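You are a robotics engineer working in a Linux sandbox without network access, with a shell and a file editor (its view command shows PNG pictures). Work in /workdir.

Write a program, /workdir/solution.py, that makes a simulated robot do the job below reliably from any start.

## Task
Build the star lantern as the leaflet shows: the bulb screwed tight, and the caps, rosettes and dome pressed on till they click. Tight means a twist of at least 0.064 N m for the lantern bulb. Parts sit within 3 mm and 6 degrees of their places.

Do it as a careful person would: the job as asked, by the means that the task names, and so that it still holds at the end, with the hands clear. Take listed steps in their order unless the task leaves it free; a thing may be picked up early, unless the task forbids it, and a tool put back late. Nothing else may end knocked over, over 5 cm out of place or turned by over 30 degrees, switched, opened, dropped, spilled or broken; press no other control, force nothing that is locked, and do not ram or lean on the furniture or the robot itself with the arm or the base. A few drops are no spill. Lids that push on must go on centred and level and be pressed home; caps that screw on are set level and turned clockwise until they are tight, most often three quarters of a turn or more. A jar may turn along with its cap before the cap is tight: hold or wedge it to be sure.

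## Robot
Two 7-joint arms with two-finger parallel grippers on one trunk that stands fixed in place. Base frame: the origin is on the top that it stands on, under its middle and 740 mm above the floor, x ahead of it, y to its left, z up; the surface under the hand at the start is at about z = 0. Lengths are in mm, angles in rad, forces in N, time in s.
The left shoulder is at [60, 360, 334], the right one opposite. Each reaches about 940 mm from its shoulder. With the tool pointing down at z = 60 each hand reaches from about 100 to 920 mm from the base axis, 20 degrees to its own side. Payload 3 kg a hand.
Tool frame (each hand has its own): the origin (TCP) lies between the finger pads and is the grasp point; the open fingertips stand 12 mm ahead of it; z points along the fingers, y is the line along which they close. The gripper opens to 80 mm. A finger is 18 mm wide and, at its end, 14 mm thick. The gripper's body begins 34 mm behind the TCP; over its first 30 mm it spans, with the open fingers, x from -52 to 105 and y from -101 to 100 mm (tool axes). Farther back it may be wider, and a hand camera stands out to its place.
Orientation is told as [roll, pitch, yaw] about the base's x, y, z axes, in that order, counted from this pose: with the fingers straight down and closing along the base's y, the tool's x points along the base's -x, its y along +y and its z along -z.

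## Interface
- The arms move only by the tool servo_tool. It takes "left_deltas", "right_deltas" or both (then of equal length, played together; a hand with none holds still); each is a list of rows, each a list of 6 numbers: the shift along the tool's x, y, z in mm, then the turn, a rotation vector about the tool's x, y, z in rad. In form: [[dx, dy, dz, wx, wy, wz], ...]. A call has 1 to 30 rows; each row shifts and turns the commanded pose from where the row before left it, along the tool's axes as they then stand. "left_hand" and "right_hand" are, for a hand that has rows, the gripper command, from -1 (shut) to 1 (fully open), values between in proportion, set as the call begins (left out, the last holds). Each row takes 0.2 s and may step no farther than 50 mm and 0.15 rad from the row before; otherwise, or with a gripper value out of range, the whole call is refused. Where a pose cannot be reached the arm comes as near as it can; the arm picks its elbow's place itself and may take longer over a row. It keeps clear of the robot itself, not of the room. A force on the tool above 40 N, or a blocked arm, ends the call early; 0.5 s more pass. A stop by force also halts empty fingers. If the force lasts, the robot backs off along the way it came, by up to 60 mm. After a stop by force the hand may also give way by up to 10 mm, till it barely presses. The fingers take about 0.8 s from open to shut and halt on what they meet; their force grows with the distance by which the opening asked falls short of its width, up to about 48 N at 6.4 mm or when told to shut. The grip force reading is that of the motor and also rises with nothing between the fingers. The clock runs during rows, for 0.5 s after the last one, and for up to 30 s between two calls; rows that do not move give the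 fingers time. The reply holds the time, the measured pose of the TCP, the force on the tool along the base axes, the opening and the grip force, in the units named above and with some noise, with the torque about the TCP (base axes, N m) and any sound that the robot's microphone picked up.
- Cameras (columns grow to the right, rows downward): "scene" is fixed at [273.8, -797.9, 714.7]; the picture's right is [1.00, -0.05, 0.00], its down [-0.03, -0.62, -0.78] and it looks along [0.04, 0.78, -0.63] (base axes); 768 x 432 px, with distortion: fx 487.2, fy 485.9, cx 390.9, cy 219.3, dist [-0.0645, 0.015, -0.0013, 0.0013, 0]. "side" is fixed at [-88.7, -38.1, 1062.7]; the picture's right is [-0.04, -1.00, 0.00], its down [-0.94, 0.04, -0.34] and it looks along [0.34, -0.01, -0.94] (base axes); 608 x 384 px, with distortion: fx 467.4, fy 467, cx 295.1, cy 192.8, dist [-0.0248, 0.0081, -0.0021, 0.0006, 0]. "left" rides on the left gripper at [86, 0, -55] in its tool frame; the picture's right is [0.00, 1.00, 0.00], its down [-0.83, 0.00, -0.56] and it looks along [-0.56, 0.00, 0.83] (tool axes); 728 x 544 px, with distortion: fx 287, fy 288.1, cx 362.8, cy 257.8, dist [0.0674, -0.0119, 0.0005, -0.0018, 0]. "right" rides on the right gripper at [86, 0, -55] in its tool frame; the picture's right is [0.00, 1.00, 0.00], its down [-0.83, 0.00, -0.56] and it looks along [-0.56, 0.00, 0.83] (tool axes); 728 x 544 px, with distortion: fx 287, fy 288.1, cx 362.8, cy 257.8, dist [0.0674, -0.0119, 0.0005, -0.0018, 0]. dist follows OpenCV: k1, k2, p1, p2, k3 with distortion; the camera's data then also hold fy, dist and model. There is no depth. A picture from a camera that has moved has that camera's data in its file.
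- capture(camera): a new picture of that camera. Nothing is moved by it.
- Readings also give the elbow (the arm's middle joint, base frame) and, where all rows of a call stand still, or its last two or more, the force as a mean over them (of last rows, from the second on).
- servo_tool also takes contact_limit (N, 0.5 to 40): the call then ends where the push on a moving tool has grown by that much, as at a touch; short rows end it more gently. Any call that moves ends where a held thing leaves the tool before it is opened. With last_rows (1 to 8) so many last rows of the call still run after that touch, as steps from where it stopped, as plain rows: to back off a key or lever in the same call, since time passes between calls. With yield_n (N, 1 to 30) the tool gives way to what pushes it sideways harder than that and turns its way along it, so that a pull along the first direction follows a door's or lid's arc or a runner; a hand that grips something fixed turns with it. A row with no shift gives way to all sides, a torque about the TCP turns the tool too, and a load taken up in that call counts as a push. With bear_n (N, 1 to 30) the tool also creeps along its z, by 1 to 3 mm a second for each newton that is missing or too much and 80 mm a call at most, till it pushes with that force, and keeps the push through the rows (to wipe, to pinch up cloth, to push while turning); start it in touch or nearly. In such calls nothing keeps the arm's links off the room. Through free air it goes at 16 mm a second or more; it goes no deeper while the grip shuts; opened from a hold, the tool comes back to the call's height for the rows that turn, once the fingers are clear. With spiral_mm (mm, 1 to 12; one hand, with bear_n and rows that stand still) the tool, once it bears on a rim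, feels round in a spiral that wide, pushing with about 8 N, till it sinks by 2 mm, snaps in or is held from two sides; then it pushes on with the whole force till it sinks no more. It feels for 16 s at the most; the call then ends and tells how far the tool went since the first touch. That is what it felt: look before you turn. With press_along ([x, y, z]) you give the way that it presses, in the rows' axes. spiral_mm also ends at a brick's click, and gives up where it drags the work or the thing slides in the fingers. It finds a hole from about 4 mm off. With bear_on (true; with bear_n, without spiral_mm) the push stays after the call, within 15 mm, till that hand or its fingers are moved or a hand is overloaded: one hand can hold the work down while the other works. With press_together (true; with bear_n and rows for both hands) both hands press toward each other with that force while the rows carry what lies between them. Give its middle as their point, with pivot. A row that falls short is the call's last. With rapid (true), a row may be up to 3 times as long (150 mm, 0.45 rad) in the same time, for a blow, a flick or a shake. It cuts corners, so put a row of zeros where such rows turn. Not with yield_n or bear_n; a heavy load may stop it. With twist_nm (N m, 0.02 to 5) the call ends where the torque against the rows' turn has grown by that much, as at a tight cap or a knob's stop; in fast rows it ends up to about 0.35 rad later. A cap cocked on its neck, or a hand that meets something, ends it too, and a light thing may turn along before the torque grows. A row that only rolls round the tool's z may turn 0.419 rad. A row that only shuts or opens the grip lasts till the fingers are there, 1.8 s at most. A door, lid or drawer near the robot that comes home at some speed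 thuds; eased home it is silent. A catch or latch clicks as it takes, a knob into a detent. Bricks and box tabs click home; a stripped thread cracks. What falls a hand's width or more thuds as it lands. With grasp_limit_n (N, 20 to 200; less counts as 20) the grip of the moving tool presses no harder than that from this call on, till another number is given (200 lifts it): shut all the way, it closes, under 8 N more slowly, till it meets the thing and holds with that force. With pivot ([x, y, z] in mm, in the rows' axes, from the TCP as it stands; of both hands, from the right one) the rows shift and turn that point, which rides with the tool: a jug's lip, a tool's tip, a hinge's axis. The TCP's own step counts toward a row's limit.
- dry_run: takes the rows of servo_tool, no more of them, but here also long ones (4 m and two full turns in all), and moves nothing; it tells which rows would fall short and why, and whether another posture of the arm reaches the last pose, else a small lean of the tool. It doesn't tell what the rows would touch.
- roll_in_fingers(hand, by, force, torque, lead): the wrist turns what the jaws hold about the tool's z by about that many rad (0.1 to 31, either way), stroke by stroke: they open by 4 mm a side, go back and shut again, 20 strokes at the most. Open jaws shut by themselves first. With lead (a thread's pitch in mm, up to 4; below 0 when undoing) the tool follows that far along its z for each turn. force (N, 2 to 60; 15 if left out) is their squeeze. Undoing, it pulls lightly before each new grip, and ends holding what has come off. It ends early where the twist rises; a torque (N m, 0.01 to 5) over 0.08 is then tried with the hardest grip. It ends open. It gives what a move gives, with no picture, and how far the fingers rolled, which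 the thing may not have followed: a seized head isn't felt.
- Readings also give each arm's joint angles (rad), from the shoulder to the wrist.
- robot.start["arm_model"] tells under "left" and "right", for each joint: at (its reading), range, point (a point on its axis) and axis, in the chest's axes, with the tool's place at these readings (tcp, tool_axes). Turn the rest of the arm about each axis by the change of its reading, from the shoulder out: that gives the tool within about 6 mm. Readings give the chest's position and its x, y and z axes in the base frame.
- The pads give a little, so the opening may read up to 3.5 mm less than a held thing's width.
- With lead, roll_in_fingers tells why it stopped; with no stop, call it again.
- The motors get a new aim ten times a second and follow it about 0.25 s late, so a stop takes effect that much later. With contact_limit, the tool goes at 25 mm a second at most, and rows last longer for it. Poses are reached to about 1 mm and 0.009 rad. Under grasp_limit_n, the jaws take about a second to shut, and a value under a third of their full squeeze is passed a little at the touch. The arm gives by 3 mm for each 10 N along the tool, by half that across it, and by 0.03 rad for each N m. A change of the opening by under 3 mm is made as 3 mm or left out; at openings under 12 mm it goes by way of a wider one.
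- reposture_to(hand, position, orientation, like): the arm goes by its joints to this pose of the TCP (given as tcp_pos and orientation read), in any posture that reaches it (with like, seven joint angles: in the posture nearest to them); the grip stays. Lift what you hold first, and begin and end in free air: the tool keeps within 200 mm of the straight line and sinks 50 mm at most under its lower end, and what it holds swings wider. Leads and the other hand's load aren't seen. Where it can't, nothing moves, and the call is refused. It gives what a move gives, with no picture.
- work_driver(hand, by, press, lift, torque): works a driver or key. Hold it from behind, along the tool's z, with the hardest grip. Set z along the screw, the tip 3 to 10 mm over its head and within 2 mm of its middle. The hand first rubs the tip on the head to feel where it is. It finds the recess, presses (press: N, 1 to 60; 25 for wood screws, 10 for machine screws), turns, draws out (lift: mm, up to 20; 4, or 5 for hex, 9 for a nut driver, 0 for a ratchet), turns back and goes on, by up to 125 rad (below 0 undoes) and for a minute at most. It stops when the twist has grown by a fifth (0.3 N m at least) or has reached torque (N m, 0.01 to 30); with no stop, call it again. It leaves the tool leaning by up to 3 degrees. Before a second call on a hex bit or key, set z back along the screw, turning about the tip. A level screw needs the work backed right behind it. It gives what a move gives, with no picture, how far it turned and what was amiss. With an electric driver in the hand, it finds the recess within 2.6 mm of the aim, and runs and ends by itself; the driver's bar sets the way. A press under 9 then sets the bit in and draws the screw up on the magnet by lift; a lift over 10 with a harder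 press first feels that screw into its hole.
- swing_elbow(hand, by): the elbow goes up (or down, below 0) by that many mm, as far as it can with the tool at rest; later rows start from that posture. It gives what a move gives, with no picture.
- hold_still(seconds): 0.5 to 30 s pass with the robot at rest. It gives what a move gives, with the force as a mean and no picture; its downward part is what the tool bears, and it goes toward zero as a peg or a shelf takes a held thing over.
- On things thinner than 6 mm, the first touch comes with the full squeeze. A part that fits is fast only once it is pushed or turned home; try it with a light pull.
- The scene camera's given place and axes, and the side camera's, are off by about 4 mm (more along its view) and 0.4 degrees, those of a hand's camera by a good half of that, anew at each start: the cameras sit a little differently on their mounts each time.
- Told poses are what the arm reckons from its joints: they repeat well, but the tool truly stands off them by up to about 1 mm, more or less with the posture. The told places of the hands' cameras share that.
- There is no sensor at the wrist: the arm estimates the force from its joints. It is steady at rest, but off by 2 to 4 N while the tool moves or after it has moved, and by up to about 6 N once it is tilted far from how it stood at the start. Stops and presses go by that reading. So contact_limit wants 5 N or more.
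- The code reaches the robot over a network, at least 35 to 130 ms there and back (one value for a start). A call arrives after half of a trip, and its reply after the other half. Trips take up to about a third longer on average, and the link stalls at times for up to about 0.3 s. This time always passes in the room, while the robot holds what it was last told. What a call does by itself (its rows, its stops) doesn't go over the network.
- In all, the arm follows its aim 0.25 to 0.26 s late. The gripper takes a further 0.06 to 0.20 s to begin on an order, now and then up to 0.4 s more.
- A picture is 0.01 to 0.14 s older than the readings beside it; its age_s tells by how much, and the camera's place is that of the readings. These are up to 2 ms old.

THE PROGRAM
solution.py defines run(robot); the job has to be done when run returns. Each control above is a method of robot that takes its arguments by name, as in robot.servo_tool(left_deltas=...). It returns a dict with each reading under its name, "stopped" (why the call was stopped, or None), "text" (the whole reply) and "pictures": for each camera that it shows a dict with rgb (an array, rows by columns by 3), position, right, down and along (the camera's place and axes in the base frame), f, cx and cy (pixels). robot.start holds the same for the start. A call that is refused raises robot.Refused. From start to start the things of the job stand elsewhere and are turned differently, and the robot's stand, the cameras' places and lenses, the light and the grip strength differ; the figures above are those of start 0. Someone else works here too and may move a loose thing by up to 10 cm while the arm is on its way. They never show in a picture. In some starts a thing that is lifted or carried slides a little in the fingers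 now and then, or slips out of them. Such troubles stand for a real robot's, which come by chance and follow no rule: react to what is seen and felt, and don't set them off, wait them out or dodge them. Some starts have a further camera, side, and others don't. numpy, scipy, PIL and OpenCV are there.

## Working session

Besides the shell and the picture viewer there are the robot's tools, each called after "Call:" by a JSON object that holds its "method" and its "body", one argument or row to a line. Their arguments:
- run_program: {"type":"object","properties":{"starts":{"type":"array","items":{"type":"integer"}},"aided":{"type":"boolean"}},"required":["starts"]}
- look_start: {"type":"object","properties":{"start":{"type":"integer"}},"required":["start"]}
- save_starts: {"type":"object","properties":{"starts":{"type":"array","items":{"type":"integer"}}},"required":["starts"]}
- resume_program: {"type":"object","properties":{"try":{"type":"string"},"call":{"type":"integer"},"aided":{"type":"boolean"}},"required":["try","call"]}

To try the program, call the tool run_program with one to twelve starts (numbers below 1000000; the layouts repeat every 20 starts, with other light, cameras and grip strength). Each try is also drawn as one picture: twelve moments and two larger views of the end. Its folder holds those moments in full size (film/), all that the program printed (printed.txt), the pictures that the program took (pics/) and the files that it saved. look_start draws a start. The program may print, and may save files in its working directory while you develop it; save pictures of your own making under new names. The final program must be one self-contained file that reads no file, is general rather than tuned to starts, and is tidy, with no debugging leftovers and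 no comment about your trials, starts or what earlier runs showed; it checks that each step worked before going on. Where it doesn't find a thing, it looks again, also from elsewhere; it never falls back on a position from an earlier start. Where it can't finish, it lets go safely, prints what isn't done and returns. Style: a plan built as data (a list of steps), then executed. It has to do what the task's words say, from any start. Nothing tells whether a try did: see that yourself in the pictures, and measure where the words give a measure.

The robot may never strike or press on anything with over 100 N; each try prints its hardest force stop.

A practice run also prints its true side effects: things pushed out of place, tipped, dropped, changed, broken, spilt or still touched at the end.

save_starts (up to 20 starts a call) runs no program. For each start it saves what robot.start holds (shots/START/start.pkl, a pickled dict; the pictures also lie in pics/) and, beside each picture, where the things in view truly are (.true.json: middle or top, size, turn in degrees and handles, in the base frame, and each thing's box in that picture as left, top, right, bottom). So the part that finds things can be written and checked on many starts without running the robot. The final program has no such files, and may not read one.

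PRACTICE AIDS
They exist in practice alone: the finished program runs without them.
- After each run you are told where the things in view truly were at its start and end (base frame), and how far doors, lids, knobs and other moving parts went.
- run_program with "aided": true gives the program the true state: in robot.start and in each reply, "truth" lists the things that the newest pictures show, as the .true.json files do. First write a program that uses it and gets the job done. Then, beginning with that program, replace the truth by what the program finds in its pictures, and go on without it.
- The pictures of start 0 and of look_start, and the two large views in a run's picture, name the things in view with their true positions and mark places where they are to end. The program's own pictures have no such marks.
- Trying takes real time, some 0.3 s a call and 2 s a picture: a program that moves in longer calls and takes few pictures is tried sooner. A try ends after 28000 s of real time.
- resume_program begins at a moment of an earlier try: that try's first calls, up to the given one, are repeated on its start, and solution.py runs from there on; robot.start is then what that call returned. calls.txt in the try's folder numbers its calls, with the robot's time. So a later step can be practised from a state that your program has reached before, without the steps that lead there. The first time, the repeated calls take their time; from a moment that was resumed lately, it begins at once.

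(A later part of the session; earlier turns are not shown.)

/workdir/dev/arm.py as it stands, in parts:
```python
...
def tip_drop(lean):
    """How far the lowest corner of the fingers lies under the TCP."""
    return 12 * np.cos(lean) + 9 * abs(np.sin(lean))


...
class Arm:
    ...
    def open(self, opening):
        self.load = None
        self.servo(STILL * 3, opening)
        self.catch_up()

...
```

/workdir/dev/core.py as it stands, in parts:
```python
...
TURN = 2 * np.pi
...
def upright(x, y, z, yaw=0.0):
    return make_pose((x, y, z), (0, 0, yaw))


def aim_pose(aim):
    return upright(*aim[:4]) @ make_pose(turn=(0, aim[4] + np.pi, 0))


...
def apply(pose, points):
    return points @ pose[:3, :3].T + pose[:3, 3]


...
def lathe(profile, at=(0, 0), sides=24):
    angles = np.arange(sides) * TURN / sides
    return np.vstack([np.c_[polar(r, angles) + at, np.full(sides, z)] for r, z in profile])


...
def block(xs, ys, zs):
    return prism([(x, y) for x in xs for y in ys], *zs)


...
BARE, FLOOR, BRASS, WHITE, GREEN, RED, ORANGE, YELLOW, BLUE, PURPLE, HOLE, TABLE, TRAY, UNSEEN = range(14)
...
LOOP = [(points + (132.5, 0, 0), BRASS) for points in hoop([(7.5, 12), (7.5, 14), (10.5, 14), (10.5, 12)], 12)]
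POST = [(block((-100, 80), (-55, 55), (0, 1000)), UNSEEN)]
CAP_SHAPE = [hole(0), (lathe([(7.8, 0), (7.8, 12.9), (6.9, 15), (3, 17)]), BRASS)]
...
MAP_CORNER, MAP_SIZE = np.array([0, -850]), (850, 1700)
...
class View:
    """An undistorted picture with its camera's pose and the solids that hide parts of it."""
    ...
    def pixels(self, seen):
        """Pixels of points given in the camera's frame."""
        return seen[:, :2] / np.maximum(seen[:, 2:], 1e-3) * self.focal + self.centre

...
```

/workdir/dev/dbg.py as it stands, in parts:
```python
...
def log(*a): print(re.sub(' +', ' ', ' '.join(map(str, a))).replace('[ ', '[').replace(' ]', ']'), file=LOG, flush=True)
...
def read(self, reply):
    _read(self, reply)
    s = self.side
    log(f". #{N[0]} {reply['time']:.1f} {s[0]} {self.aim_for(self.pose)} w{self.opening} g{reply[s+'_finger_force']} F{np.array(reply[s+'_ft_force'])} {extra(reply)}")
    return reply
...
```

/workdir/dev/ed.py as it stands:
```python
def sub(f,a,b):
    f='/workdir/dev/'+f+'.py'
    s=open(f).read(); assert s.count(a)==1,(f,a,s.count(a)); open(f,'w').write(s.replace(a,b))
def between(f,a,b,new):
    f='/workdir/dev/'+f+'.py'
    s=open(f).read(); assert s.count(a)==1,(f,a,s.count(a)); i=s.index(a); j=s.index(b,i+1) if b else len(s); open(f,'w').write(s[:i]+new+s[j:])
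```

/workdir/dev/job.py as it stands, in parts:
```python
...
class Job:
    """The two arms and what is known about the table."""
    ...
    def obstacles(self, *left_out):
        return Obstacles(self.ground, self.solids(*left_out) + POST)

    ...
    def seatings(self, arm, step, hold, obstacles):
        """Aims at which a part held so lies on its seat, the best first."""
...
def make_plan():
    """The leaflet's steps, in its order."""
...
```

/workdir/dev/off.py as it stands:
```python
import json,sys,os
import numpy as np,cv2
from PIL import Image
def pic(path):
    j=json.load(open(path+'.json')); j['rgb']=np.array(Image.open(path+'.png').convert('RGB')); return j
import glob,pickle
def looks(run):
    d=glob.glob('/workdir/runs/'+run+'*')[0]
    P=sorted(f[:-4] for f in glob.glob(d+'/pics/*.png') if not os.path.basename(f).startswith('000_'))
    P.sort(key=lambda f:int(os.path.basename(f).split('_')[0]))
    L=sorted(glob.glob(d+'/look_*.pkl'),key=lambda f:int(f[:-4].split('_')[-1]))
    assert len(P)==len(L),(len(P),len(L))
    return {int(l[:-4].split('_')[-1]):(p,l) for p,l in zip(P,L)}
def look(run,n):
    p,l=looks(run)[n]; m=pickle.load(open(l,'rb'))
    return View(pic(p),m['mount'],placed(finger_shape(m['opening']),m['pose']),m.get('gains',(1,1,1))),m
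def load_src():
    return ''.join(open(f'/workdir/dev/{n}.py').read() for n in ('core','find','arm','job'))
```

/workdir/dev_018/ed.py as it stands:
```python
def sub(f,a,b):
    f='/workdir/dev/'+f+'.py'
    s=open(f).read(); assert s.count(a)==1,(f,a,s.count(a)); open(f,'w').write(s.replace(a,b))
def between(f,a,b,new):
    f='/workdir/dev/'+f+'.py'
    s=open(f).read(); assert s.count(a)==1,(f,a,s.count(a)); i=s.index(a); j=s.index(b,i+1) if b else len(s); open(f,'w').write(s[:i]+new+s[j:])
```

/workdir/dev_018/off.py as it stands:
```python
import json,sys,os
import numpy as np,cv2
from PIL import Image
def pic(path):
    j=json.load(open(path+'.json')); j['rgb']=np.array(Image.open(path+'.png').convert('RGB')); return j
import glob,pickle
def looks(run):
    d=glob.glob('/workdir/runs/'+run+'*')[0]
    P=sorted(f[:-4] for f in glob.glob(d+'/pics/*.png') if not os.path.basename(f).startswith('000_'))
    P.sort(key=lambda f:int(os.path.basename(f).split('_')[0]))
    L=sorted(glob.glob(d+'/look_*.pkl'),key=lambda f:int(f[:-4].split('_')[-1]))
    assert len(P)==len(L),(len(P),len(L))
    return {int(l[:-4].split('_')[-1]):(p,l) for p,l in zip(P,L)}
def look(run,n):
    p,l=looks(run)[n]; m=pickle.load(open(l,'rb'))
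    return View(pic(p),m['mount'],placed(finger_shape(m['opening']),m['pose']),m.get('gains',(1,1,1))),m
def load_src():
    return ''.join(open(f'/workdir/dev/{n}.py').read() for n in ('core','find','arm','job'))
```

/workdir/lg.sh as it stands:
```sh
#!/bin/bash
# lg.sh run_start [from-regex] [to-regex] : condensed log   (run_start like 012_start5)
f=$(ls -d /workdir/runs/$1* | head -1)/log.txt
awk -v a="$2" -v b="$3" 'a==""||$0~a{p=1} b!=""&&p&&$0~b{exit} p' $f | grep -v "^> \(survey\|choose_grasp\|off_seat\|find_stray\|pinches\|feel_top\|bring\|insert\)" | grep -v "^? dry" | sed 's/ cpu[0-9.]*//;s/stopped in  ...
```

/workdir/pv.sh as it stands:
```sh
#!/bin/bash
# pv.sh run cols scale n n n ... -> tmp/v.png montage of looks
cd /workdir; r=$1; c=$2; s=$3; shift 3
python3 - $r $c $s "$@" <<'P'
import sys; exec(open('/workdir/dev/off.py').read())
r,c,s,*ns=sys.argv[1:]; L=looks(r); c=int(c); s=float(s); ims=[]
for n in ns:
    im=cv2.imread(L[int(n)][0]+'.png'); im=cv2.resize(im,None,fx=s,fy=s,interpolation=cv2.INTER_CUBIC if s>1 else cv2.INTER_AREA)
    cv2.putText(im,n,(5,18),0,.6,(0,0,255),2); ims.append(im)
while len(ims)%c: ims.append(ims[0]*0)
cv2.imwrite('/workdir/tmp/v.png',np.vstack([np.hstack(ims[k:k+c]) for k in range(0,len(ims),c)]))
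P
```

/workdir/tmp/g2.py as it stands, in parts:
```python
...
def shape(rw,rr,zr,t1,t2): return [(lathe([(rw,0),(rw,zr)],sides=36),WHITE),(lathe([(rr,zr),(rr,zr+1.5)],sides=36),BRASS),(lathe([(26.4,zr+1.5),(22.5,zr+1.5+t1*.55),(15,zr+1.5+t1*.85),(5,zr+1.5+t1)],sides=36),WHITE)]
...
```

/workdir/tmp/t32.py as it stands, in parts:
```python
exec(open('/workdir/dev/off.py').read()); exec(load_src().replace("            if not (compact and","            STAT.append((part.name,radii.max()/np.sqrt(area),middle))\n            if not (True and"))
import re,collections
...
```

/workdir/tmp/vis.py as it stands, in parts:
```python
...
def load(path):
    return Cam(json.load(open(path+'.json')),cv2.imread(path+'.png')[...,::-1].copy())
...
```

```bash
cd /workdir; cat dev/find.py; ./lg.sh 027_start130 | tail -60
```

```text
# --------------------------------------------------------------------------- parts

# width: across the grip. tips, top: heights of the gripping fingertips and of the part's top
# over its foot. turns: in how many even turns it fits its seat. squeeze: the grip's force in N.
Part = namedtuple("Part", "name shape paint width tips top turns squeeze")

BULB = Part("bulb", BULB_SHAPE, WHITE, 25, 14, 37.8, 20, 20)
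CAP = Part("cap", CAP_SHAPE, BRASS, 15.6, 3.5, 17, 20, 50)
ROSETTE = Part("rosette", rosette_shape(), GREEN, 40, 8.5, 20, 10, 40)
DOME = Part("dome", DOME_SHAPE, WHITE, 55, 32.3, 54.6, 20, 30)
POINTS = [Part(name + " point", point_shape(paint), paint, 20, 8.5, 20, 1, 35) for name, paint in
          (("red", RED), ("yellow", YELLOW), ("blue", BLUE), ("orange", ORANGE), ("purple", PURPLE))]
PARTS = [DOME, *POINTS, ROSETTE, BULB, CAP]
BULB_LEAD, BULB_TORQUE = 2, .08


# --------------------------------------------------------------------------- finding things

FRAME_SLACK = (5, 5, 1, .003, .003, .05)
WIDE_REACHES = (14, 9, 6, 4, 3, 3)


def fit_frame(views, pose, others=()):
    """The frame's pose if it lies near the given one, else None."""
    found = fit(views, FRAME, upright(*pose[:2, 3], 0, yaw_of(pose)), FRAME_SLACK, others, WIDE_REACHES)
    return found.pose if found.share > .6 and found.matched > 150 else None


def find_frame(view, others=()):
    """Finds the frame by its ring and its star. Any of the five tips may come out as the loop's."""
    brass = view.from_above(view.shows(BRASS), 19).astype(np.float32)
    offsets = np.arange(-64, 65) * 2
    ring = (np.abs(np.hypot(*np.meshgrid(offsets, offsets)) - 122.5) < 4).astype(np.float32)
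    score = cv2.filter2D(cv2.blur(brass, (3, 3))[::2, ::2], -1, ring / ring.sum(), borderType=cv2.BORDER_CONSTANT)
    centre = np.array(cv2.minMaxLoc(score)[3]) * 2 + MAP_CORNER
    tips = np.arange(5) * TURN / 5
    ribs = np.linspace(polar(STAR_RADIUS, tips), polar(STAR_RADIUS, tips + 2 * TURN / 5), 80).reshape(-1, 2)
    ribs, brass = np.c_[ribs, np.zeros(len(ribs))], cv2.blur(brass, (5, 5))
    poses = [upright(*centre, 0, yaw) for yaw in np.linspace(0, TURN / 5, 72)]
    return fit_frame([view], max(poses, key=lambda pose: brass[cell_of(apply(pose, ribs))].sum()), others)


def turn_to_loop(views, pose):
    """Turns the frame's pose to the tip that has the hanging loop. None if no view shows it clearly."""
    poses = [pose @ upright(0, 0, 0, k * TURN / 5) for k in range(5)]
    shares = np.zeros(5)
    for k, turned in enumerate(poses):
        seen = np.array([coverage(view, LOOP, turned, BRASS, placed(FRAME, pose)) for view in views])
        shares[k] = (seen[:, 0] * seen[:, 1]).sum() / (seen[:, 1].sum() + 30)
    second, best = np.sort(shares)[-2:]
    return poses[np.argmax(shares)] if best > max(.15, 2.5 * second) else None


def find_leaflet(views, frame):
    """The standing leaflet as a flight of blocks, found by its white lower edge behind the frame."""
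    edge = np.zeros(MAP_SIZE[::-1], bool)
    for view in views:
        free = view.paint(placed(FRAME, frame))[0] == BARE
        paper, table = (view.from_above(view.shows(paint) & free, 0) for paint in (WHITE, TABLE))
        edge |= np.roll(paper, -2, 1) & np.roll(paper, -5, 1) & np.roll(table, 3, 1) & np.roll(table, 7, 1)
    spots = np.argwhere(edge)[:, ::-1] + MAP_CORNER - frame[:2, 3]
    spots = spots[(spots[:, 0] > 100) & (spots[:, 0] < 330) & (np.abs(spots[:, 1]) < 400)]
    lines = [(np.histogram(spots @ polar(1, yaw), 90, (60, 420))[0], yaw) for yaw in np.arange(-.5, .5, .01)]
    counts, yaw = max(lines, key=lambda found: found[0].max())
    if counts.max() < 100:
        return []
    distance = 62 + 4 * np.argmax(counts)
    along = spots[np.abs(spots @ polar(1, yaw) - distance) < 4] @ polar(1, yaw + TURN / 4)
    first, last = np.quantile(along, (.01, .99))
    spare = 15 + max(0, LEAFLET_WIDTH - (last - first))
    steps = [(block((distance + 12 * k, distance + 240), (first - spare, last + spare), (0, 20 * (k + 1))), UNSEEN)
             for k in range(13)]
    return placed(steps, upright(*frame[:2, 3], 0, yaw))


class Ground:
    """Maps of the table: where it is bare, and how high the trays make it. Earlier maps fill what the view misses."""

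    def __init__(self, view, scenery, earlier=None):
        free, in_view = view.paint(scenery)[0] == BARE, view.from_above(view.paint([])[0] == BARE, TRAY_Z)
        self.seen = cv2.erode(in_view.astype(np.uint8), disc(30)) > 0
        self.bare = view.from_above(view.shows(TABLE) & free, 0)
        dark = view.from_above(view.shows(TRAY) & free, RIM_Z / 2).astype(np.uint8)
        if earlier:
            self.bare |= earlier.bare & ~self.seen
            dark |= earlier.trays & ~self.seen
        trays = np.zeros_like(dark)
        for outline in cv2.findContours(cv2.morphologyEx(dark, cv2.MORPH_OPEN, disc(5)),
                                        cv2.RETR_EXTERNAL, cv2.CHAIN_APPROX_SIMPLE)[0]:
            if cv2.contourArea(outline) > 10000:
                cv2.fillConvexPoly(trays, cv2.convexHull(outline), 1)
        self.trays = trays > 0
        self.table = np.zeros_like(trays)
        patches = cv2.morphologyEx(self.bare.astype(np.uint8), cv2.MORPH_OPEN, disc(10))
        if patches.any():
            cv2.fillConvexPoly(self.table, cv2.convexHull(cv2.findNonZero(patches)), 1)
        for foot in ARM_FEET:
            cv2.fillConvexPoly(self.table, (foot - MAP_CORNER).astype(np.int32), 0)
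        self.heights = (trays * RIM_Z - cv2.erode(trays, disc(10)) * (RIM_Z - TRAY_Z)).astype(np.float32)


def blobs(mask, least, most):
    """The places (x, y) in each patch of a map's mask whose area lies between least and most."""
    mask = cv2.morphologyEx(mask.astype(np.uint8), cv2.MORPH_OPEN, disc(2))
    for outline in cv2.findContours(mask, cv2.RETR_EXTERNAL, cv2.CHAIN_APPROX_NONE)[0]:
        if least < cv2.contourArea(outline) < most:
            moments = cv2.moments(outline)
            yield np.array([moments["m10"], moments["m01"]]) / moments["m00"] + MAP_CORNER, outline[:, 0] + MAP_CORNER


def footprint(part):
    return cv2.contourArea(cv2.convexHull(np.vstack([points[:, :2] for points, _ in part.shape]).astype(np.float32)))


def find_parts(view, ground, scenery):
    """The loose parts in a view from above, as (part, pose)."""
    found, others = [], list(scenery)
    support = cv2.dilate((ground.bare | ground.trays).astype(np.uint8), disc(2))
    for part in PARTS:
        mask, area = view.shows(part.paint) & (view.paint(others)[0] == BARE), footprint(part)
        for middle, rim in blobs(view.from_above(mask, TRAY_Z + .6 * part.top), .5 * area, 2.5 * area):
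            radii = norm(rim - middle, axis=1)
            around, compact = rim + 10 * (rim - middle) / radii[:, None], radii.max() < 1.7 * np.sqrt(area)
            if not (compact and support[cell_of(around)].mean() > .5 and ground.table[cell_of(rim)].all()):
                continue
            tip = rim[np.argmax(radii)] - middle
            yaws = np.arctan2(tip[1], tip[0]) + (np.array([0, .21, -.21]) if part is ROSETTE else np.zeros(1))
            z = TRAY_Z * ground.trays[cell_of(middle)]
            fits = [fit([view], part.shape, upright(*middle, z, yaw), (8, 8, 0, 0, 0, .2), others) for yaw in yaws]
            best = max(fits, key=lambda each: each.matched)
            if best.share > .4 and coverage(view, part.shape, best.pose, part.paint, others)[0] > .6:
                found.append((part, best.pose))
                others += placed(part.shape, best.pose)
    return found


def unexplained(view, paint, known):
    """For each pixel: 1 if it shows the paint and nothing known does so there, -1 if it shows another, else 0."""
    canvas, shown = view.paint(known)[0], view.shows(paint, shade=True)
    alike = [other for other in np.unique(canvas) if other != BARE and shown[canvas == other].mean() > .4]
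    explained = cv2.dilate(np.isin(canvas, alike).astype(np.uint8), disc(1)) > 0
    return np.where(shown, ~explained, -1) * (canvas != UNSEEN)


def find_strays(view, ground, part, known):
    """Places on the table where a view shows the part's colour unaccounted for."""
    patches = view.from_above(unexplained(view, part.paint, known) > 0, 20) & cv2.erode(ground.table, disc(25))
    return [middle for middle, _ in blobs(patches, .15 * footprint(part), 4 * footprint(part))]


def silhouette_cover(views, shape, main_paint, known, floor):
    """A function that tells for a pose of the shape how much unexplained paint it covers, and its area (pixels)."""
    gains = [{paint: unexplained(view, paint, known) for paint in (BRASS, main_paint)} for view in views]
    for view, gain in zip(views, gains):
        own, light = (gain[main_paint] > 0).astype(np.float32), view.rgb.max(2)
        dark = light < (.42 * cv2.dilate(own * light, np.ones((81, 81))) if main_paint == WHITE else 36)
        gain[HOLE] = np.where(dark & (cv2.morphologyEx(own, cv2.MORPH_CLOSE, disc(10)) > 0), 3, gain[main_paint])
        if main_paint == WHITE:
            gain[BRASS] = np.where(gain[BRASS] > 0, 3, gain[WHITE])
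    corners, ends = np.vstack([points for points, _ in shape]), np.cumsum([len(points) for points, _ in shape])
    solids = [(slice(end - len(points), end), paint) for end, (points, paint) in zip(ends, shape)]
    cameras = [inv(view.pose) for view in views]

    def cover(pose):
        gained = area = 0
        for view, camera, gain in zip(views, cameras, gains):
            seen = camera @ pose
            pixels = view.pixels(apply(seen, corners)).clip(1, np.subtract(view.valid.shape[::-1], 2))
            left, top, width, height = cv2.boundingRect(pixels.astype(np.float32))
            canvas, pixels = np.zeros((height, width), np.uint8), ((pixels - (left, top)) * 16).astype(np.int32)
            for points, paint in solids[::1 if seen[:3, 2] @ seen[:3, 3] < 0 else -1]:
                cv2.fillConvexPoly(canvas, cv2.convexHull(pixels[points]), paint, 8, 4)
            gained += sum(gain[paint][top:top + height, left:left + width][canvas == paint].sum() for paint in gain)
            area += cv2.countNonZero(canvas)
        places = apply(pose, corners)
        sunk = (floor[cell_of(places)] - places[:, 2]).max()
        return gained - .03 * area * max(sunk - .5, 0), area

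    return cover


def search_pose(views, part, spot, known, floor):
    """The pose, however tipped, of a part that lies near the spot. None if the views don't show one."""
    foot, rng = upright(0, 0, -part.top / 2), np.random.default_rng(0)
    cover = silhouette_cover(views, placed(part.shape, foot), part.paint, known, floor)

    def climb(pose, shift, tries):
        best = cover(pose)[0], pose
        for step in rng.normal(size=(tries, 6)) * rng.uniform(size=(tries, 1)) * shift:
            moved = best[1] @ make_pose(step[:3], step[3:] * 2 / part.width)
            best = max(best, (cover(moved)[0], moved), key=lambda tried: tried[0])
        return best

    poses = [upright(*spot, floor[cell_of(spot)] + .6 * part.top)]
    for shifts in ((8, 5, 3, 2), (2.5, 2, 1.5, 1.5, 1, 1, .7)):
        poses = poses[:1] + [make_pose(poses[0][:3, 3], turn) for turn in Rotation.random(128, rng).as_rotvec()]
        for shift in shifts:
            ranked = sorted((climb(pose, shift, 3000 // len(poses)) for pose in poses), key=lambda tried: -tried[0])
            poses = [pose for _, pose in ranked[:len(ranked) // 2]]
            poses += [poses[0] @ make_pose((0, 0, -share * part.top), (np.pi, 0, 0)) for share in (0, .65)]
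    gained, area = cover(poses[0])
    return poses[0] @ foot if gained > .18 * area and norm(poses[0][:3, 3] - (*spot, 30)) < 70 else None
< survey dom(411,68) ros(441,-119) ros(336,-315) ros(340,-385)
< choose_grasp [440.6 -118.67 20.5 0.58 -0.]
> pick rosette
. #658 1089.7 r [482.2 -90.9 104.3 0.57 0.] w51.0 g0.1 F[-1.2 -0.7 -1.2] 
~ #659 look_again [441.32 -119.44 -0.46 -0. 0. 32.42] d[0.18 -1.04 -0.46 -0. 0. -0.6] n75 s0.79
COVER 4 0.93 4839
. #660 1091.6 r [441.3 -118.9 73.8 0.56 -0.] w51.0 g0.0 F[0. -0.1 -1.6] 
. #661 1093.8 r [441.4 -119.8 37.7 0.56 -0.] w51.0 g0.2 F[0. 0.8 -2.5] 
~ #662 look_again [441.31 -119.27 -0.1 0. 0. 32.] d[0.08 0.15 0.36 0. 0. -0.42] n166 s0.81
COVER 4 0.93 7122
. #663 1095.0 r [441.4 -119.8 37.8 0.56 -0.] w51.0 g0.1 F[0. 0.9 -2.4] 
. #664 1097.2 r [441.5 -118.8 21. 0.56 -0.] w51.0 g0.0 F[0. 0.7 -1.9] 
. #665 1099.4 r [441.4 -118.8 21. 0.56 -0.] w40.0 g33.7 F[-0.3 0.7 -1.7] 
. #666 1100.5 r [441.4 -119.1 37.3 0.56 -0.] w40.0 g32.7 F[0.1 0.1 -1.2] 
> set_down
. #668 1102.3 r [439.9 -39.8 83.1 0.7 0.] w40.0 g32.9 F[-0.4 -0.5 -2.3] 
. #669 1104.8 r [439.8 -39.7 41.2 0.7 0.] w40.0 g32.7 F[0.4 0.6 0.] 
. #670 1108.0 r [440.5 -40. 20.4 0.7 0.] w40.0 g33.1 F[0.5 0. -1.] TOUCH
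. #671 1109.8 r [440.4 -40. 20.3 0.7 0.] w51.0 g0.1 F[0.4 -0.1 -1.5] 
. #672 1111.0 r [440.5 -40. 40.6 0.7 0.] w51.0 g0.0 F[-0.7 0.5 -1.4] 
< bring False
. #673 1114.0 r [419.8 -279.4 300.3 0. 0.6] w79.9 g0.0 F[-0.7 0.6 -3.] 
~ #674 fit_frame [235.79 -24.5 0.15 -0.05 -0.06 5.8] d[-0.03 0.04 0.15 -0.05 -0.06 0.02] n514 s0.88
< survey dom(410,68) ros(439,-40) ros(336,-315) ros(340,-385)
< choose_grasp [439.27 -39.59 20.5 -0.53 -0.]
> pick rosette
. #676 1118.1 r [482.8 -65.2 104.9 -0.53 0.] w51.0 g0.0 F[-0.1 0.6 -0.7] 
~ #677 look_again [439.29 -40.72 -1.06 -0. 0. -139.71] d[0.74 0.86 -1.06 -0. -0. -1.19] n67 s0.70
COVER 4 0.93 4801
. #678 1120.0 r [440.2 -41.1 72.8 -0.55 -0.] w51.0 g0.1 F[0.1 -1.1 -1.9] 
. #679 1122.2 r [439.4 -40.2 37.3 -0.55 -0.] w51.0 g0.0 F[0.8 0.4 0.4] 
~ #680 look_again [439.52 -40.75 -1. -0. 0. -139.78] d[-0.16 0.17 0.06 -0. 0. -0.08] n157 s0.77
COVER 4 0.92 7060
. #681 1123.3 r [440. -40.8 37.4 -0.55 -0.] w51.0 g0.2 F[0.7 0.3 0.7] 
. #682 1125.7 r [439.6 -40.8 19.6 -0.56 -0.] w51.0 g0.1 F[0.7 -0.7 0.] 
. #683 1127.9 r [439.6 -40.8 19.6 -0.56 -0.] w39.2 g32.7 F[0.7 -0.6 0.2] 
. #684 1129.1 r [440. -40.5 37.4 -0.56 -0.] w39.2 g33.0 F[0. 0.5 -2.] 
> set_down
. #686 1132.2 r [440.3 -119.7 82.4 0.56 0.] w39.2 g32.4 F[0.1 -0.4 -1.3] 
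. #687 1134.7 r [439.5 -120.1 40.8 0.57 0.] w39.2 g32.9 F[-0.6 0.1 -0.6] 
. #688 1137.9 r [439.6 -119.8 19.5 0.57 0.] w39.2 g33.1 F[-1.6 -0.2 -0.2] TOUCH
. #689 1139.2 r [439.5 -119.8 19.4 0.57 0.] w51.3 g0.2 F[-1.5 -0.1 -0.7] 
. #690 1140.4 r [439.4 -119.8 38.8 0.57 0.] w51.3 g0.0 F[-0.1 -0.7 -2.2] 
< bring False
. #691 1143.0 r [306.2 -25.1 200.3 -0. 0.6] w79.9 g0.1 F[0.3 -0.1 -2.5] 
~ #692 fit_frame [236.57 -25.49 -0.37 -0.02 -0.02 5.76] d[0.67 -1.07 -0.37 -0.02 -0.02 -0.04] n665 s0.86
COVER 3 1.0 724
COVER 5 0.89 1546
COVER 8 0.87 1530
COVER 9 0.93 1548
COVER 6 0.99 1545
COVER 7 1.0 1514
COVER 2 0.75 302
COVER 2 1.0 337
COVER 2 0.63 361
COVER 2 0.75 364
COVER 2 0.68 325
COVER 4 0.76 1364
COVER 4 0.74 1425
. #693 1147.7 r [340.5 -570.6 329.8 0. -0.] w79.9 g0.1 F[-0.9 0.2 -1.5] 
```

```bash
cd /workdir; python3 - <<'P'
import cv2,numpy as np,glob
ims=[]
for s in (0,10):
    a=cv2.imread(f'shots/{s}/pics/000_scene.png') if glob.glob(f'shots/{s}/pics/000_scene.png') else None
    print(s, glob.glob(f'shots/{s}/*'), glob.glob(f'shots/{s}/pics/*'))
P
ls runs/027_start130* runs/027_start130*/film | head -40 | tr '\n' ' '
```

```text
0 ['shots/0/start.pkl', 'shots/0/pics'] ['shots/0/pics/000_scene.png', 'shots/0/pics/000_left.json', 'shots/0/pics/000_left.png', 'shots/0/pics/000_side.true.json', 'shots/0/pics/000_scene.json', 'shots/0/pics/000_scene.true.json', 'shots/0/pics/000_right.true.json', 'shots/0/pics/000_right.png', 'shots/0/pics/000_left.true.json', 'shots/0/pics/000_side.json', 'shots/0/pics/000_right.json', 'shots/0/pics/000_side.png']
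10 ['shots/10/start.pkl', 'shots/10/pics'] ['shots/10/pics/000_scene.png', 'shots/10/pics/000_left.json', 'shots/10/pics/000_left.png', 'shots/10/pics/000_side.true.json', 'shots/10/pics/000_scene.json', 'shots/10/pics/000_scene.true.json', 'shots/10/pics/000_right.true.json', 'shots/10/pics/000_right.png', 'shots/10/pics/000_left.true.json', 'shots/10/pics/000_side.json', 'shots/10/pics/000_right.json', 'shots/10/pics/000_side.png']
runs/027_start130: calls.txt film film.png log.txt look_005.pkl look_006.pkl look_009.pkl look_010.pkl look_013.pkl look_016.pkl look_019.pkl look_022.pkl look_025.pkl look_029.pkl look_032.pkl look_035.pkl look_038.pkl look_041.pkl look_043.pkl look_047.pkl look_050.pkl look_058.pkl look_061.pkl look_068.pkl look_076.pkl look_079.pkl look_082.pkl look_085.pkl look_088.pkl look_090.pkl look_094.pkl look_097.pkl look_105.pkl look_108.pkl look_113.pkl look_117.pkl look_120.pkl look_128.pkl look_131.pkl 
```

```bash
cd /workdir; ./pv.sh 027_start130 2 1 691 674 2>&1 | tail -1; ./pv.sh 027_start130 2 1 692 674
```

```text
KeyError: 691
```

```bash
cd /workdir; python3 - <<'P'
import cv2,numpy as np,glob
ims=[]
for s in (0,3,10,13):
    a=cv2.imread(f'shots/{s}/pics/000_scene.png')
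    ims.append(a)
cv2.imwrite('tmp/v2.png',np.vstack([np.hstack(ims[:2]),np.hstack(ims[2:])]))
P
```

```text
(no output)
```

View /workdir/tmp/v.png

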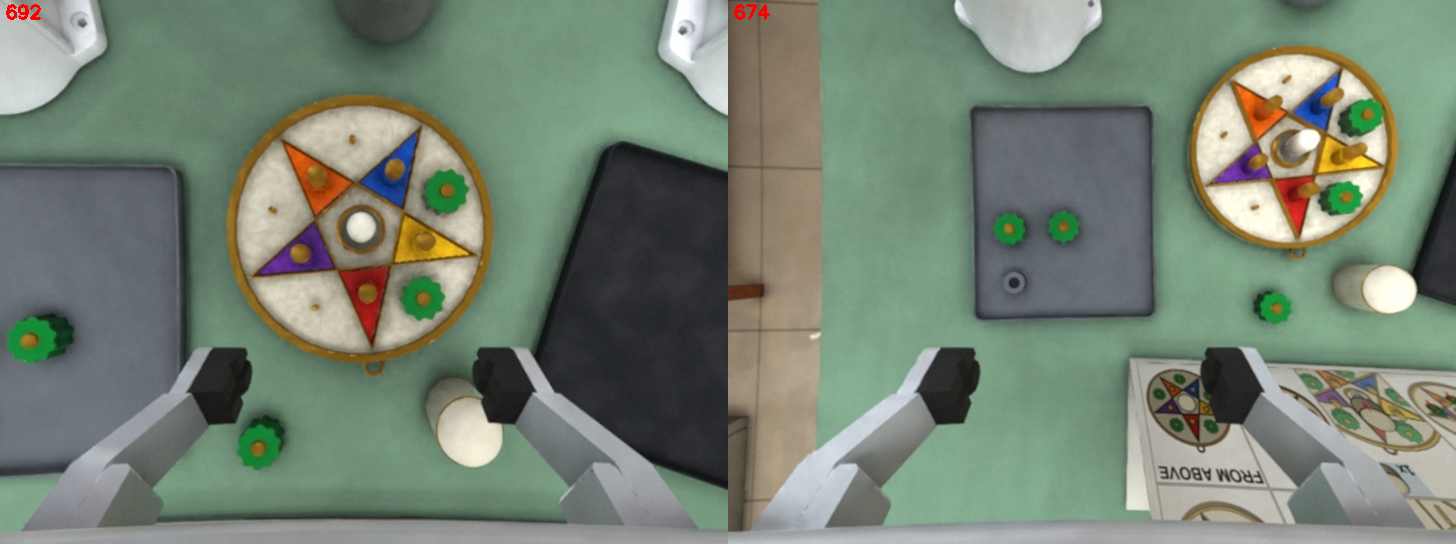

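View /workdir/tmp/v2.png

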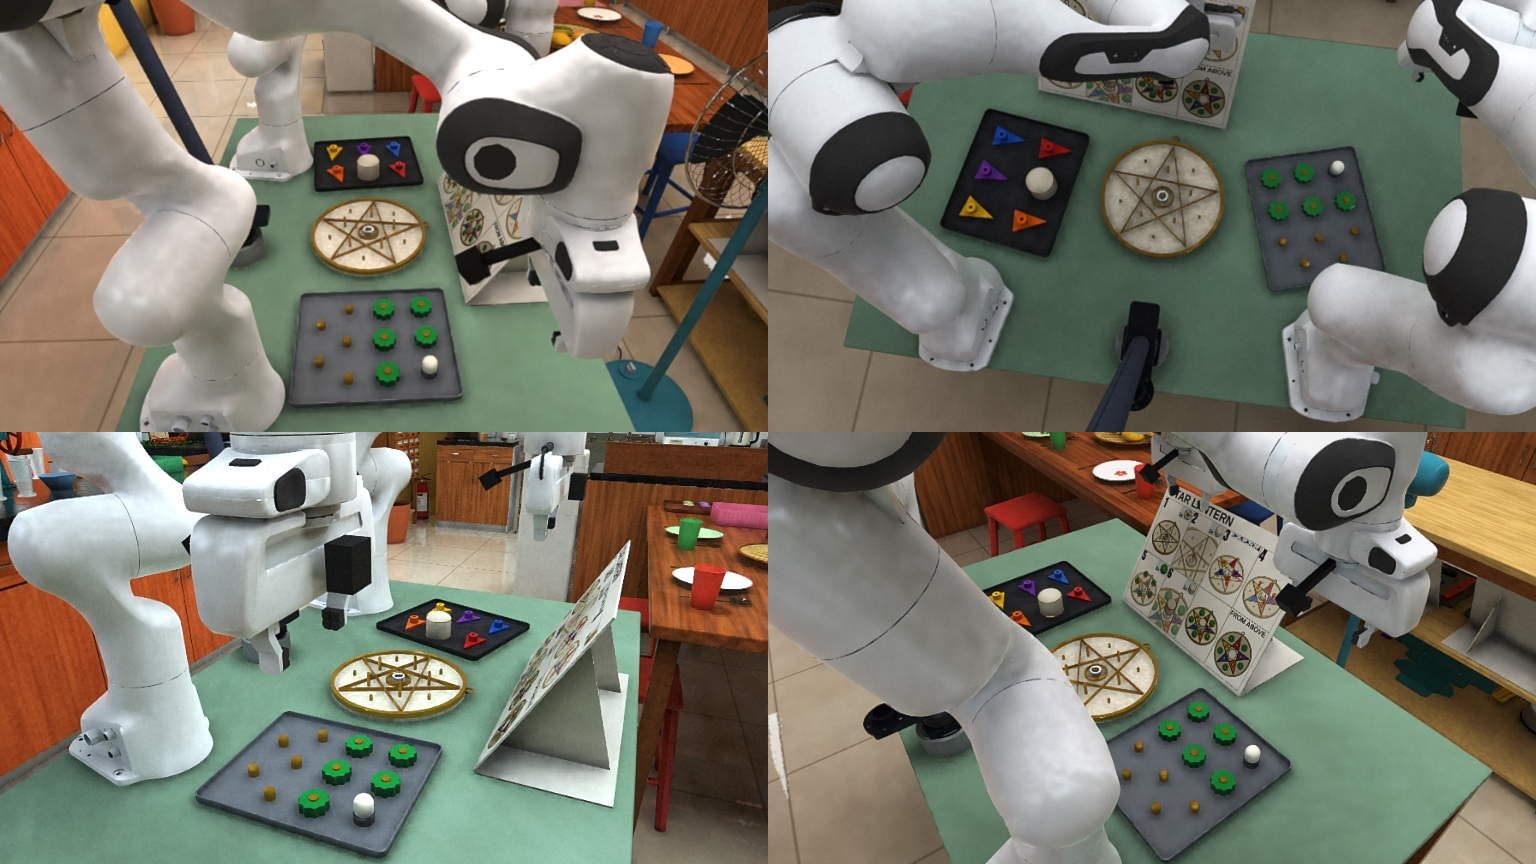

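```bash
cd /workdir; cat > tmp/t40.py <<'P'
exec(open('/workdir/dev/off.py').read()); exec(load_src())
NEW=[lathe([(52,0),(52,60)]), block((-100,65),(-30,30),(0,125)), block((-100,20),(-30,30),(0,400))]
ims=[]
for s in range(20):
    p=pic(f'shots/{s}/pics/000_scene'); v=View(p,np.eye(4))
    im=v.rgb.astype(np.uint8)[...,::-1].copy()
    c=v.pixels(apply(inv(v.pose),np.array([[0,0,70.]])))[0]
    im=cv2.resize(im,None,fx=2,fy=2,interpolation=cv2.INTER_CUBIC)
    for pts,col in zip(NEW,((0,0,255),(0,255,255),(255,255,0))):
        px=v.pixels(apply(inv(v.pose),pts))*2
        cv2.polylines(im,[cv2.convexHull(px.astype(np.int32))],True,col,1)
    im=cv2.copyMakeBorder(im,300,300,300,300,cv2.BORDER_CONSTANT)
    x,y=(c*2+300).astype(int); x=np.clip(x,160,im.shape[1]-160); y=np.clip(y,160,im.shape[0]-160)
    cr=im[y-150:y+150,x-150:x+150].copy(); cv2.putText(cr,str(s),(5,20),0,.7,(0,0,255),2); ims.append(cr)
cv2.imwrite('tmp/v.png',np.vstack([np.hstack(ims[k:k+5]) for k in range(0,20,5)]))
P
python3 tmp/t40.py
```

```text
(no output)
```

View /workdir/tmp/v.png

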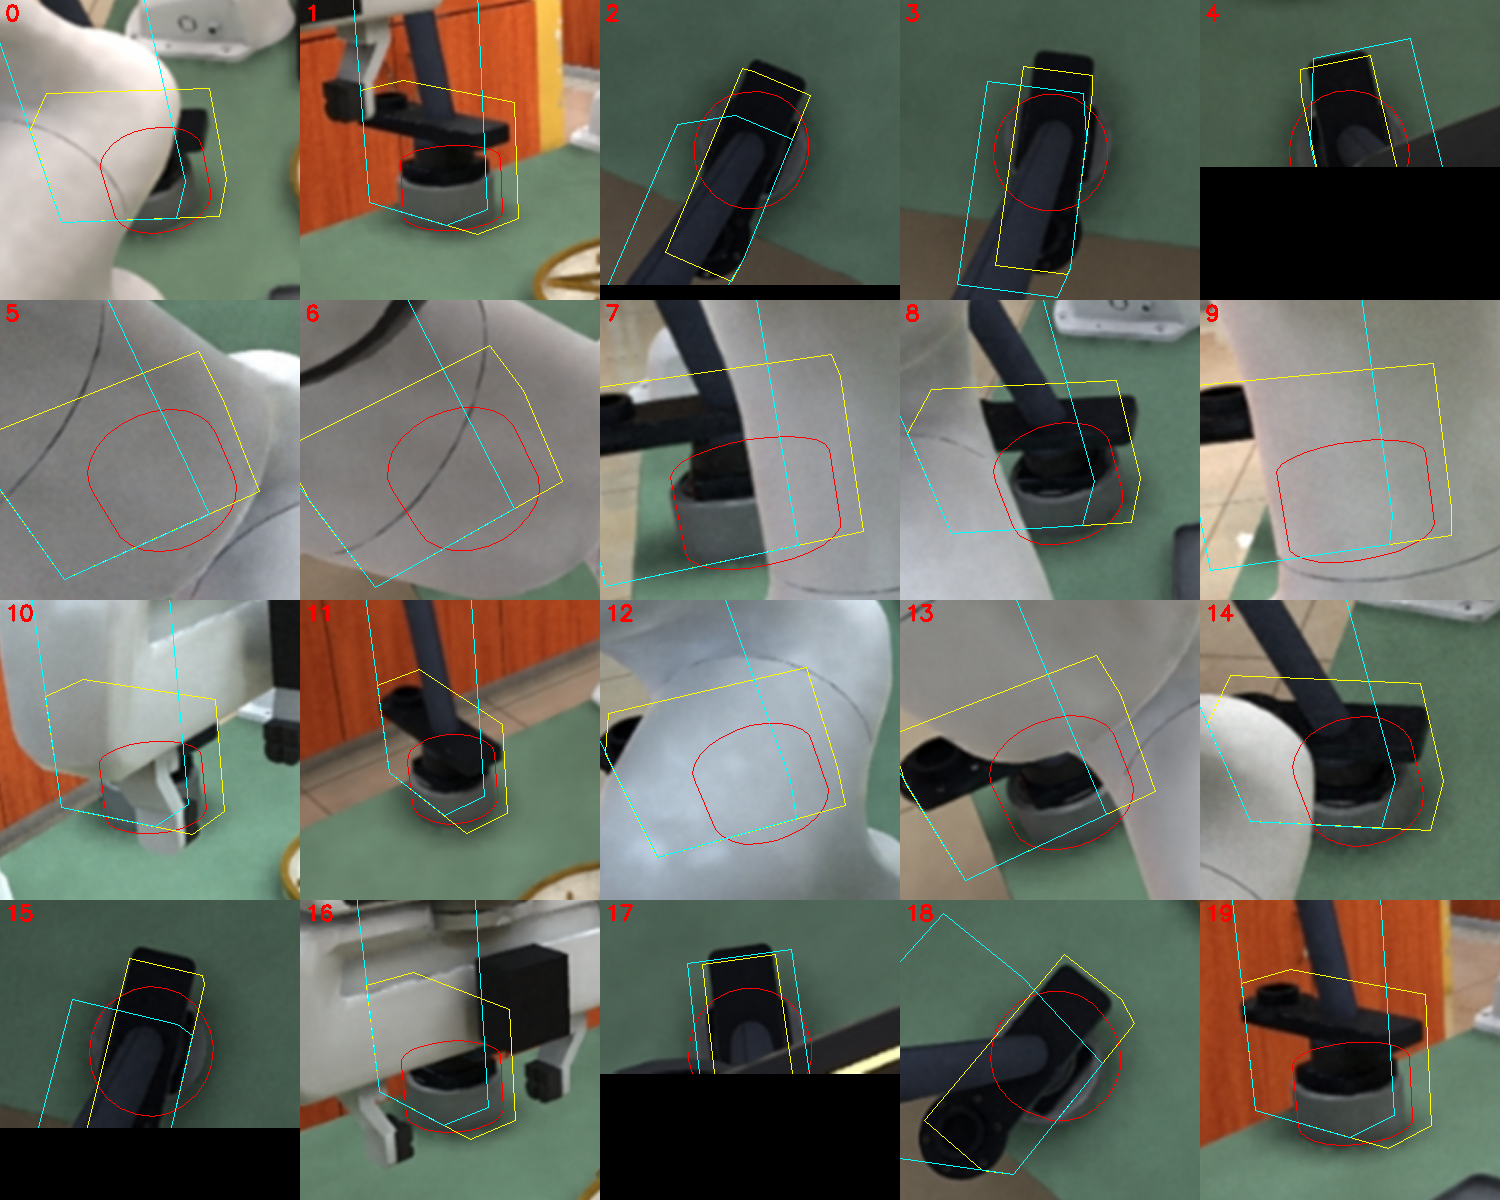

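```bash
cd /workdir; for d in runs/0{1,2}*_start*; do [ -f $d/log.txt ] || continue; python3 - $d <<'P'
import sys,re,numpy as np
d=sys.argv[1]; P=[]
for l in open(d+'/log.txt'):
    m=re.match(r'~ #\d+ fit_frame \[([^\]]*)\].* n(\d+) s([\d.]+)',l)
    if m and float(m[3])>.65 and int(m[2])>150: P.append([float(x) for x in m[1].split()])
if P:
    P=np.array(P); a,b=P[0],P[-1]
    if np.linalg.norm(a[:2]-b[:2])>12: print(d, a[[0,1,5]], b[[0,1,5]], round(np.linalg.norm(a[:2]-b[:2])))
P
done; python3 - <<'P'
import json
for s in range(20):
    t=json.load(open(f'/workdir/shots/{s}/pics/000_scene.true.json'))
    t=t['things'] if isinstance(t,dict) else t
    print(s,[ (x['centre'],x['yaw']) for x in t if 'frame' in x['name']],end='; ')
P
```

```text
runs/027_start130 [311.35 -28.96   6.55] [236.57 -25.49   5.76] 75
runs/027_start140 [276.89  31.17  10.43] [228.86  78.32   8.53] 67
0 [([285.0, 33.0, 22.0], -80.0)]; 1 [([331.0, -36.0, 22.0], -89.0)]; 2 [([341.0, 32.0, 22.0], -99.0)]; 3 [([311.0, -2.0, 22.0], -95.0)]; 4 [([293.0, -8.0, 22.0], -175.0)]; 5 [([310.0, -4.0, 22.0], -89.0)]; 6 [([307.0, -35.0, 22.0], -85.0)]; 7 [([316.0, -27.0, 22.0], -92.0)]; 8 [([278.0, 141.0, 22.0], -97.0)]; 9 [([305.0, -17.0, 22.0], -82.0)]; 10 [([321.0, -27.0, 22.0], -83.0)]; 11 [([335.0, -20.0, 22.0], -90.0)]; 12 [([326.0, -13.0, 22.0], -99.0)]; 13 [([305.0, -25.0, 22.0], -86.0)]; 14 [([339.0, 54.0, 22.0], -90.0)]; 15 [([333.0, -18.0, 22.0], -97.0)]; 16 [([352.0, 8.0, 22.0], 92.0)]; 17 [([303.0, -10.0, 22.0], -98.0)]; 18 [([331.0, -31.0, 22.0], -92.0)]; 19 [([301.0, 112.0, 22.0], -91.0)]; 
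```

```bash
cd /workdir; grep -l "frame didn't look the same\|frame isn't where" runs/*/printed.txt | tr '\n' ' '; echo; for d in $(grep -l "frame didn't look the same\|frame isn't where" runs/*/printed.txt); do r=$(dirname $d); echo $r; grep -m3 "fit_frame" $r/log.txt 2>/dev/null| cut -c1-120; grep "fit_frame" $r/log.txt 2>/dev/null| tail -1 | cut -c1-120; done; ls runs/027_start130; ls runs/027_start130/film
```

```text
runs/023_start109/printed.txt runs/027_start130/printed.txt runs/027_start140/printed.txt 
runs/023_start109
runs/027_start130
~ #11 fit_frame [311.35 -28.96 -3.22 0.14 -0.12 6.55] d[-0.96 -2.87 -3.22 0.14 -0.13 0.46] n752 s0.93
~ #13 fit_frame [314.59 -29.49 -1.63 -0.18 -0.03 6.5] d[3.16 -0.9 -1.63 -0.19 -0.02 -0.05] n768 s0.94
~ #29 fit_frame [320.58 -38.79 -0.36 -0. 0.02 10.76] d[4.9 -9.91 -0.36 -0. 0.02 4.26] n77 s0.09
~ #692 fit_frame [236.57 -25.49 -0.37 -0.02 -0.02 5.76] d[0.67 -1.07 -0.37 -0.02 -0.02 -0.04] n665 s0.86
runs/027_start140
~ #11 fit_frame [276.89 31.17 -1.36 0.07 0.13 10.43] d[-1.59 -2.59 -1.36 0.08 0.12 0.29] n786 s0.95
~ #13 fit_frame [273.22 31.91 -2.53 -0.12 0.1 10.07] d[-3.47 1.39 -2.53 -0.11 0.11 -0.36] n758 s0.92
~ #29 fit_frame [272.86 33.39 0.45 0.05 -0.01 9.25] d[-0.1 1.52 0.45 0.04 -0.02 -0.82] n110 s0.13
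~ #1006 fit_frame [228.86 78.32 0.2 -0.05 0.04 8.53] d[-0.08 -0.99 0.2 -0.05 0.04 -0.14] n673 s0.87
calls.txt
film
film.png
log.txt
look_005.pkl
look_006.pkl
look_009.pkl
look_010.pkl
look_013.pkl
look_016.pkl
look_019.pkl
look_022.pkl
look_025.pkl
look_029.pkl
look_032.pkl
look_035.pkl
look_038.pkl
look_041.pkl
look_043.pkl
look_047.pkl
look_050.pkl
look_058.pkl
look_061.pkl
look_068.pkl
look_076.pkl
look_079.pkl
look_082.pkl
look_085.pkl
look_088.pkl
look_090.pkl
look_094.pkl
look_097.pkl
look_105.pkl
look_108.pkl
look_113.pkl
look_117.pkl
look_120.pkl
look_128.pkl
look_131.pkl
look_135.pkl
look_139.pkl
look_142.pkl
look_150.pkl
look_153.pkl
look_157.pkl
look_161.pkl
look_164.pkl
look_176.pkl
look_180.pkl
look_183.pkl
look_192.pkl
look_195.pkl
look_199.pkl
look_202.pkl
look_205.pkl
look_217.pkl
look_221.pkl
look_224.pkl
look_232.pkl
look_235.pkl
look_241.pkl
look_245.pkl
look_248.pkl
look_256.pkl
look_259.pkl
look_269.pkl
look_273.pkl
look_276.pkl
look_284.pkl
look_287.pkl
look_297.pkl
look_301.pkl
look_304.pkl
look_312.pkl
look_315.pkl
look_322.pkl
look_326.pkl
look_329.pkl
look_337.pkl
look_340.pkl
look_351.pkl
look_355.pkl
look_358.pkl
look_366.pkl
look_369.pkl
look_377.pkl
look_381.pkl
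look_384.pkl
look_392.pkl
look_398.pkl
look_402.pkl
look_405.pkl
look_413.pkl
look_416.pkl
look_423.pkl
look_430.pkl
look_438.pkl
look_441.pkl
look_444.pkl
look_447.pkl
look_449.pkl
look_452.pkl
look_455.pkl
look_467.pkl
look_470.pkl
look_473.pkl
look_485.pkl
look_488.pkl
look_491.pkl
look_503.pkl
look_506.pkl
look_509.pkl
look_521.pkl
look_524.pkl
look_527.pkl
look_539.pkl
look_546.pkl
look_549.pkl
look_561.pkl
look_565.pkl
look_568.pkl
look_580.pkl
look_583.pkl
look_586.pkl
look_598.pkl
look_601.pkl
look_604.pkl
look_616.pkl
look_622.pkl
look_625.pkl
look_637.pkl
look_641.pkl
look_644.pkl
look_656.pkl
look_659.pkl
look_662.pkl
look_674.pkl
look_677.pkl
look_680.pkl
look_692.pkl
pics
printed.txt
search_447.pkl
solution.py
00_0s.png
01_25s.png
02_54s.png
03_151s.png
04_233s.png
05_295s.png
06_373s.png
07_462s.png
08_569s.png
09_780s.png
10_963s.png
11_1148s.png
```

```bash
cd /workdir; python3 - <<'P'
exec(open('/workdir/dev/ed.py').read())
sub('core','POST = [(block((-100, 80), (-55, 55), (0, 1000)), UNSEEN)]',
'''POST = [(points, UNSEEN) for points in (lathe([(54, 0), (54, 62)]), block((-100, 78), (-31, 31), (0, 120)),
                                        block((-100, 25), (-25, 25), (0, 1000)))]''')
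P
cat > tmp/t41.py <<'P'
exec(open('/workdir/dev/off.py').read()); exec(load_src())
import types
class R: start=pickle.load(open('/workdir/shots/0/start.pkl','rb'))
job=Job(R); job.ground=types.SimpleNamespace(heights=np.zeros(MAP_SIZE[::-1],np.float32))
plan=make_plan()
for x in (190,200,210,220,230,240):
  for y,yaw in ((-20,0),(0,.15),(20,-.15),(50,0),(0,.63),(0,.3)):
    job.frame=upright(x,y,0,yaw); job.done=[]; out=[]
    for step in plan:
        arm=job.arms[step.side]; obs=job.obstacles(); best=None
        for lean in (0,.21,.38,.52):
            n=0
            for k in (range(0,20,2) if step.part.turns==1 else [0]):
                hold=inv(aim_pose([0,0,step.part.tips+tip_drop(lean),k*TURN/20,lean]))
                n+=len(job.seatings(arm,step,hold,obs))
            if n: best=lean; break
        if best!=0: out.append((step.name,best))
        job.done.append(step)
    print(x,y,yaw,out)
P
python3 tmp/t41.py
```

```text
190 -20 0 [('rosette 3', None), ('rosette 4', 0.21)]
190 0 0.15 [('rosette 3', None), ('rosette 4', 0.21)]
190 20 -0.15 [('rosette 3', None)]
190 50 0 [('blue point', None), ('yellow point', 0.21), ('rosette 3', None)]
190 0 0.63 [('blue point', None), ('cap 3', 0.52), ('rosette 2', None), ('rosette 3', None)]
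190 0 0.3 [('blue point', None), ('rosette 3', None)]
200 -20 0 [('rosette 3', None), ('rosette 4', 0.21)]
200 0 0.15 [('rosette 3', None)]
200 20 -0.15 [('rosette 3', None)]
200 50 0 [('blue point', 0.21), ('yellow point', 0.21), ('rosette 3', 0.38)]
200 0 0.63 [('rosette 2', None), ('rosette 3', None)]
200 0 0.3 [('rosette 3', None)]
210 -20 0 [('rosette 3', None), ('rosette 4', 0.21)]
210 0 0.15 [('rosette 3', None)]
210 20 -0.15 [('rosette 3', None)]
210 50 0 [('blue point', 0.21), ('yellow point', 0.21), ('rosette 3', 0.38)]
210 0 0.63 []
210 0 0.3 [('rosette 3', None)]
220 -20 0 [('rosette 3', None), ('rosette 4', 0.21)]
220 0 0.15 [('rosette 3', None)]
220 20 -0.15 []
220 50 0 [('blue point', 0.21)]
220 0 0.63 []
220 0 0.3 []
230 -20 0 [('rosette 4', 0.21)]
230 0 0.15 []
230 20 -0.15 []
230 50 0 [('blue point', 0.21)]
230 0 0.63 []
230 0 0.3 []
240 -20 0 [('rosette 4', 0.21)]
240 0 0.15 []
240 20 -0.15 []
240 50 0 [('blue point', 0.21)]
240 0 0.63 []
240 0 0.3 []
```

```bash
cd /workdir; cat runs/027_start130/printed.txt | cut -c1-150 | head -20; grep -n "robot's body\|SETBACK" runs/027_start130/log.txt | cut -c1-260 | head -30; sed -n 1,6p runs/027_start130/calls.txt | cut -c1-300
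```

```text
bulb: the frame didn't look the same from all sides
rosette 3: the right hand didn't get where it was sent
Not done: rosette 3, rosette 4, rosette 5, dome
20:! SETBACK calibrate the frame didn't look the same from all sides
609:. #432 740.9 r [354.6 -238. 72.9 0.93 -0.01] w51.0 g0.2 F[-0.4 0.7 -0.2] right hand out of reach, approached as far as the arm can: row 1 (row 1: the arm would meet the robot's body; short by 8.0 mm and 0.0 rad)
610:! SETBACK pick the right hand didn't get where it was sent
612:. #434 743.2 r [354.6 -238. 72.9 0.93 -0.01] w62.1 g0.1 F[-0.3 0.7 -0.4] right hand out of reach, approached as far as the arm can: row 1 (row 1: the arm would meet the robot's body; short by 10.0 mm and 0.0 rad)
1 1.2 s servo_tool
2 2.6 s servo_tool
3 6.8 s servo_tool
4 8.5 s servo_tool
5 8.6 s capture
6 8.8 s capture
```

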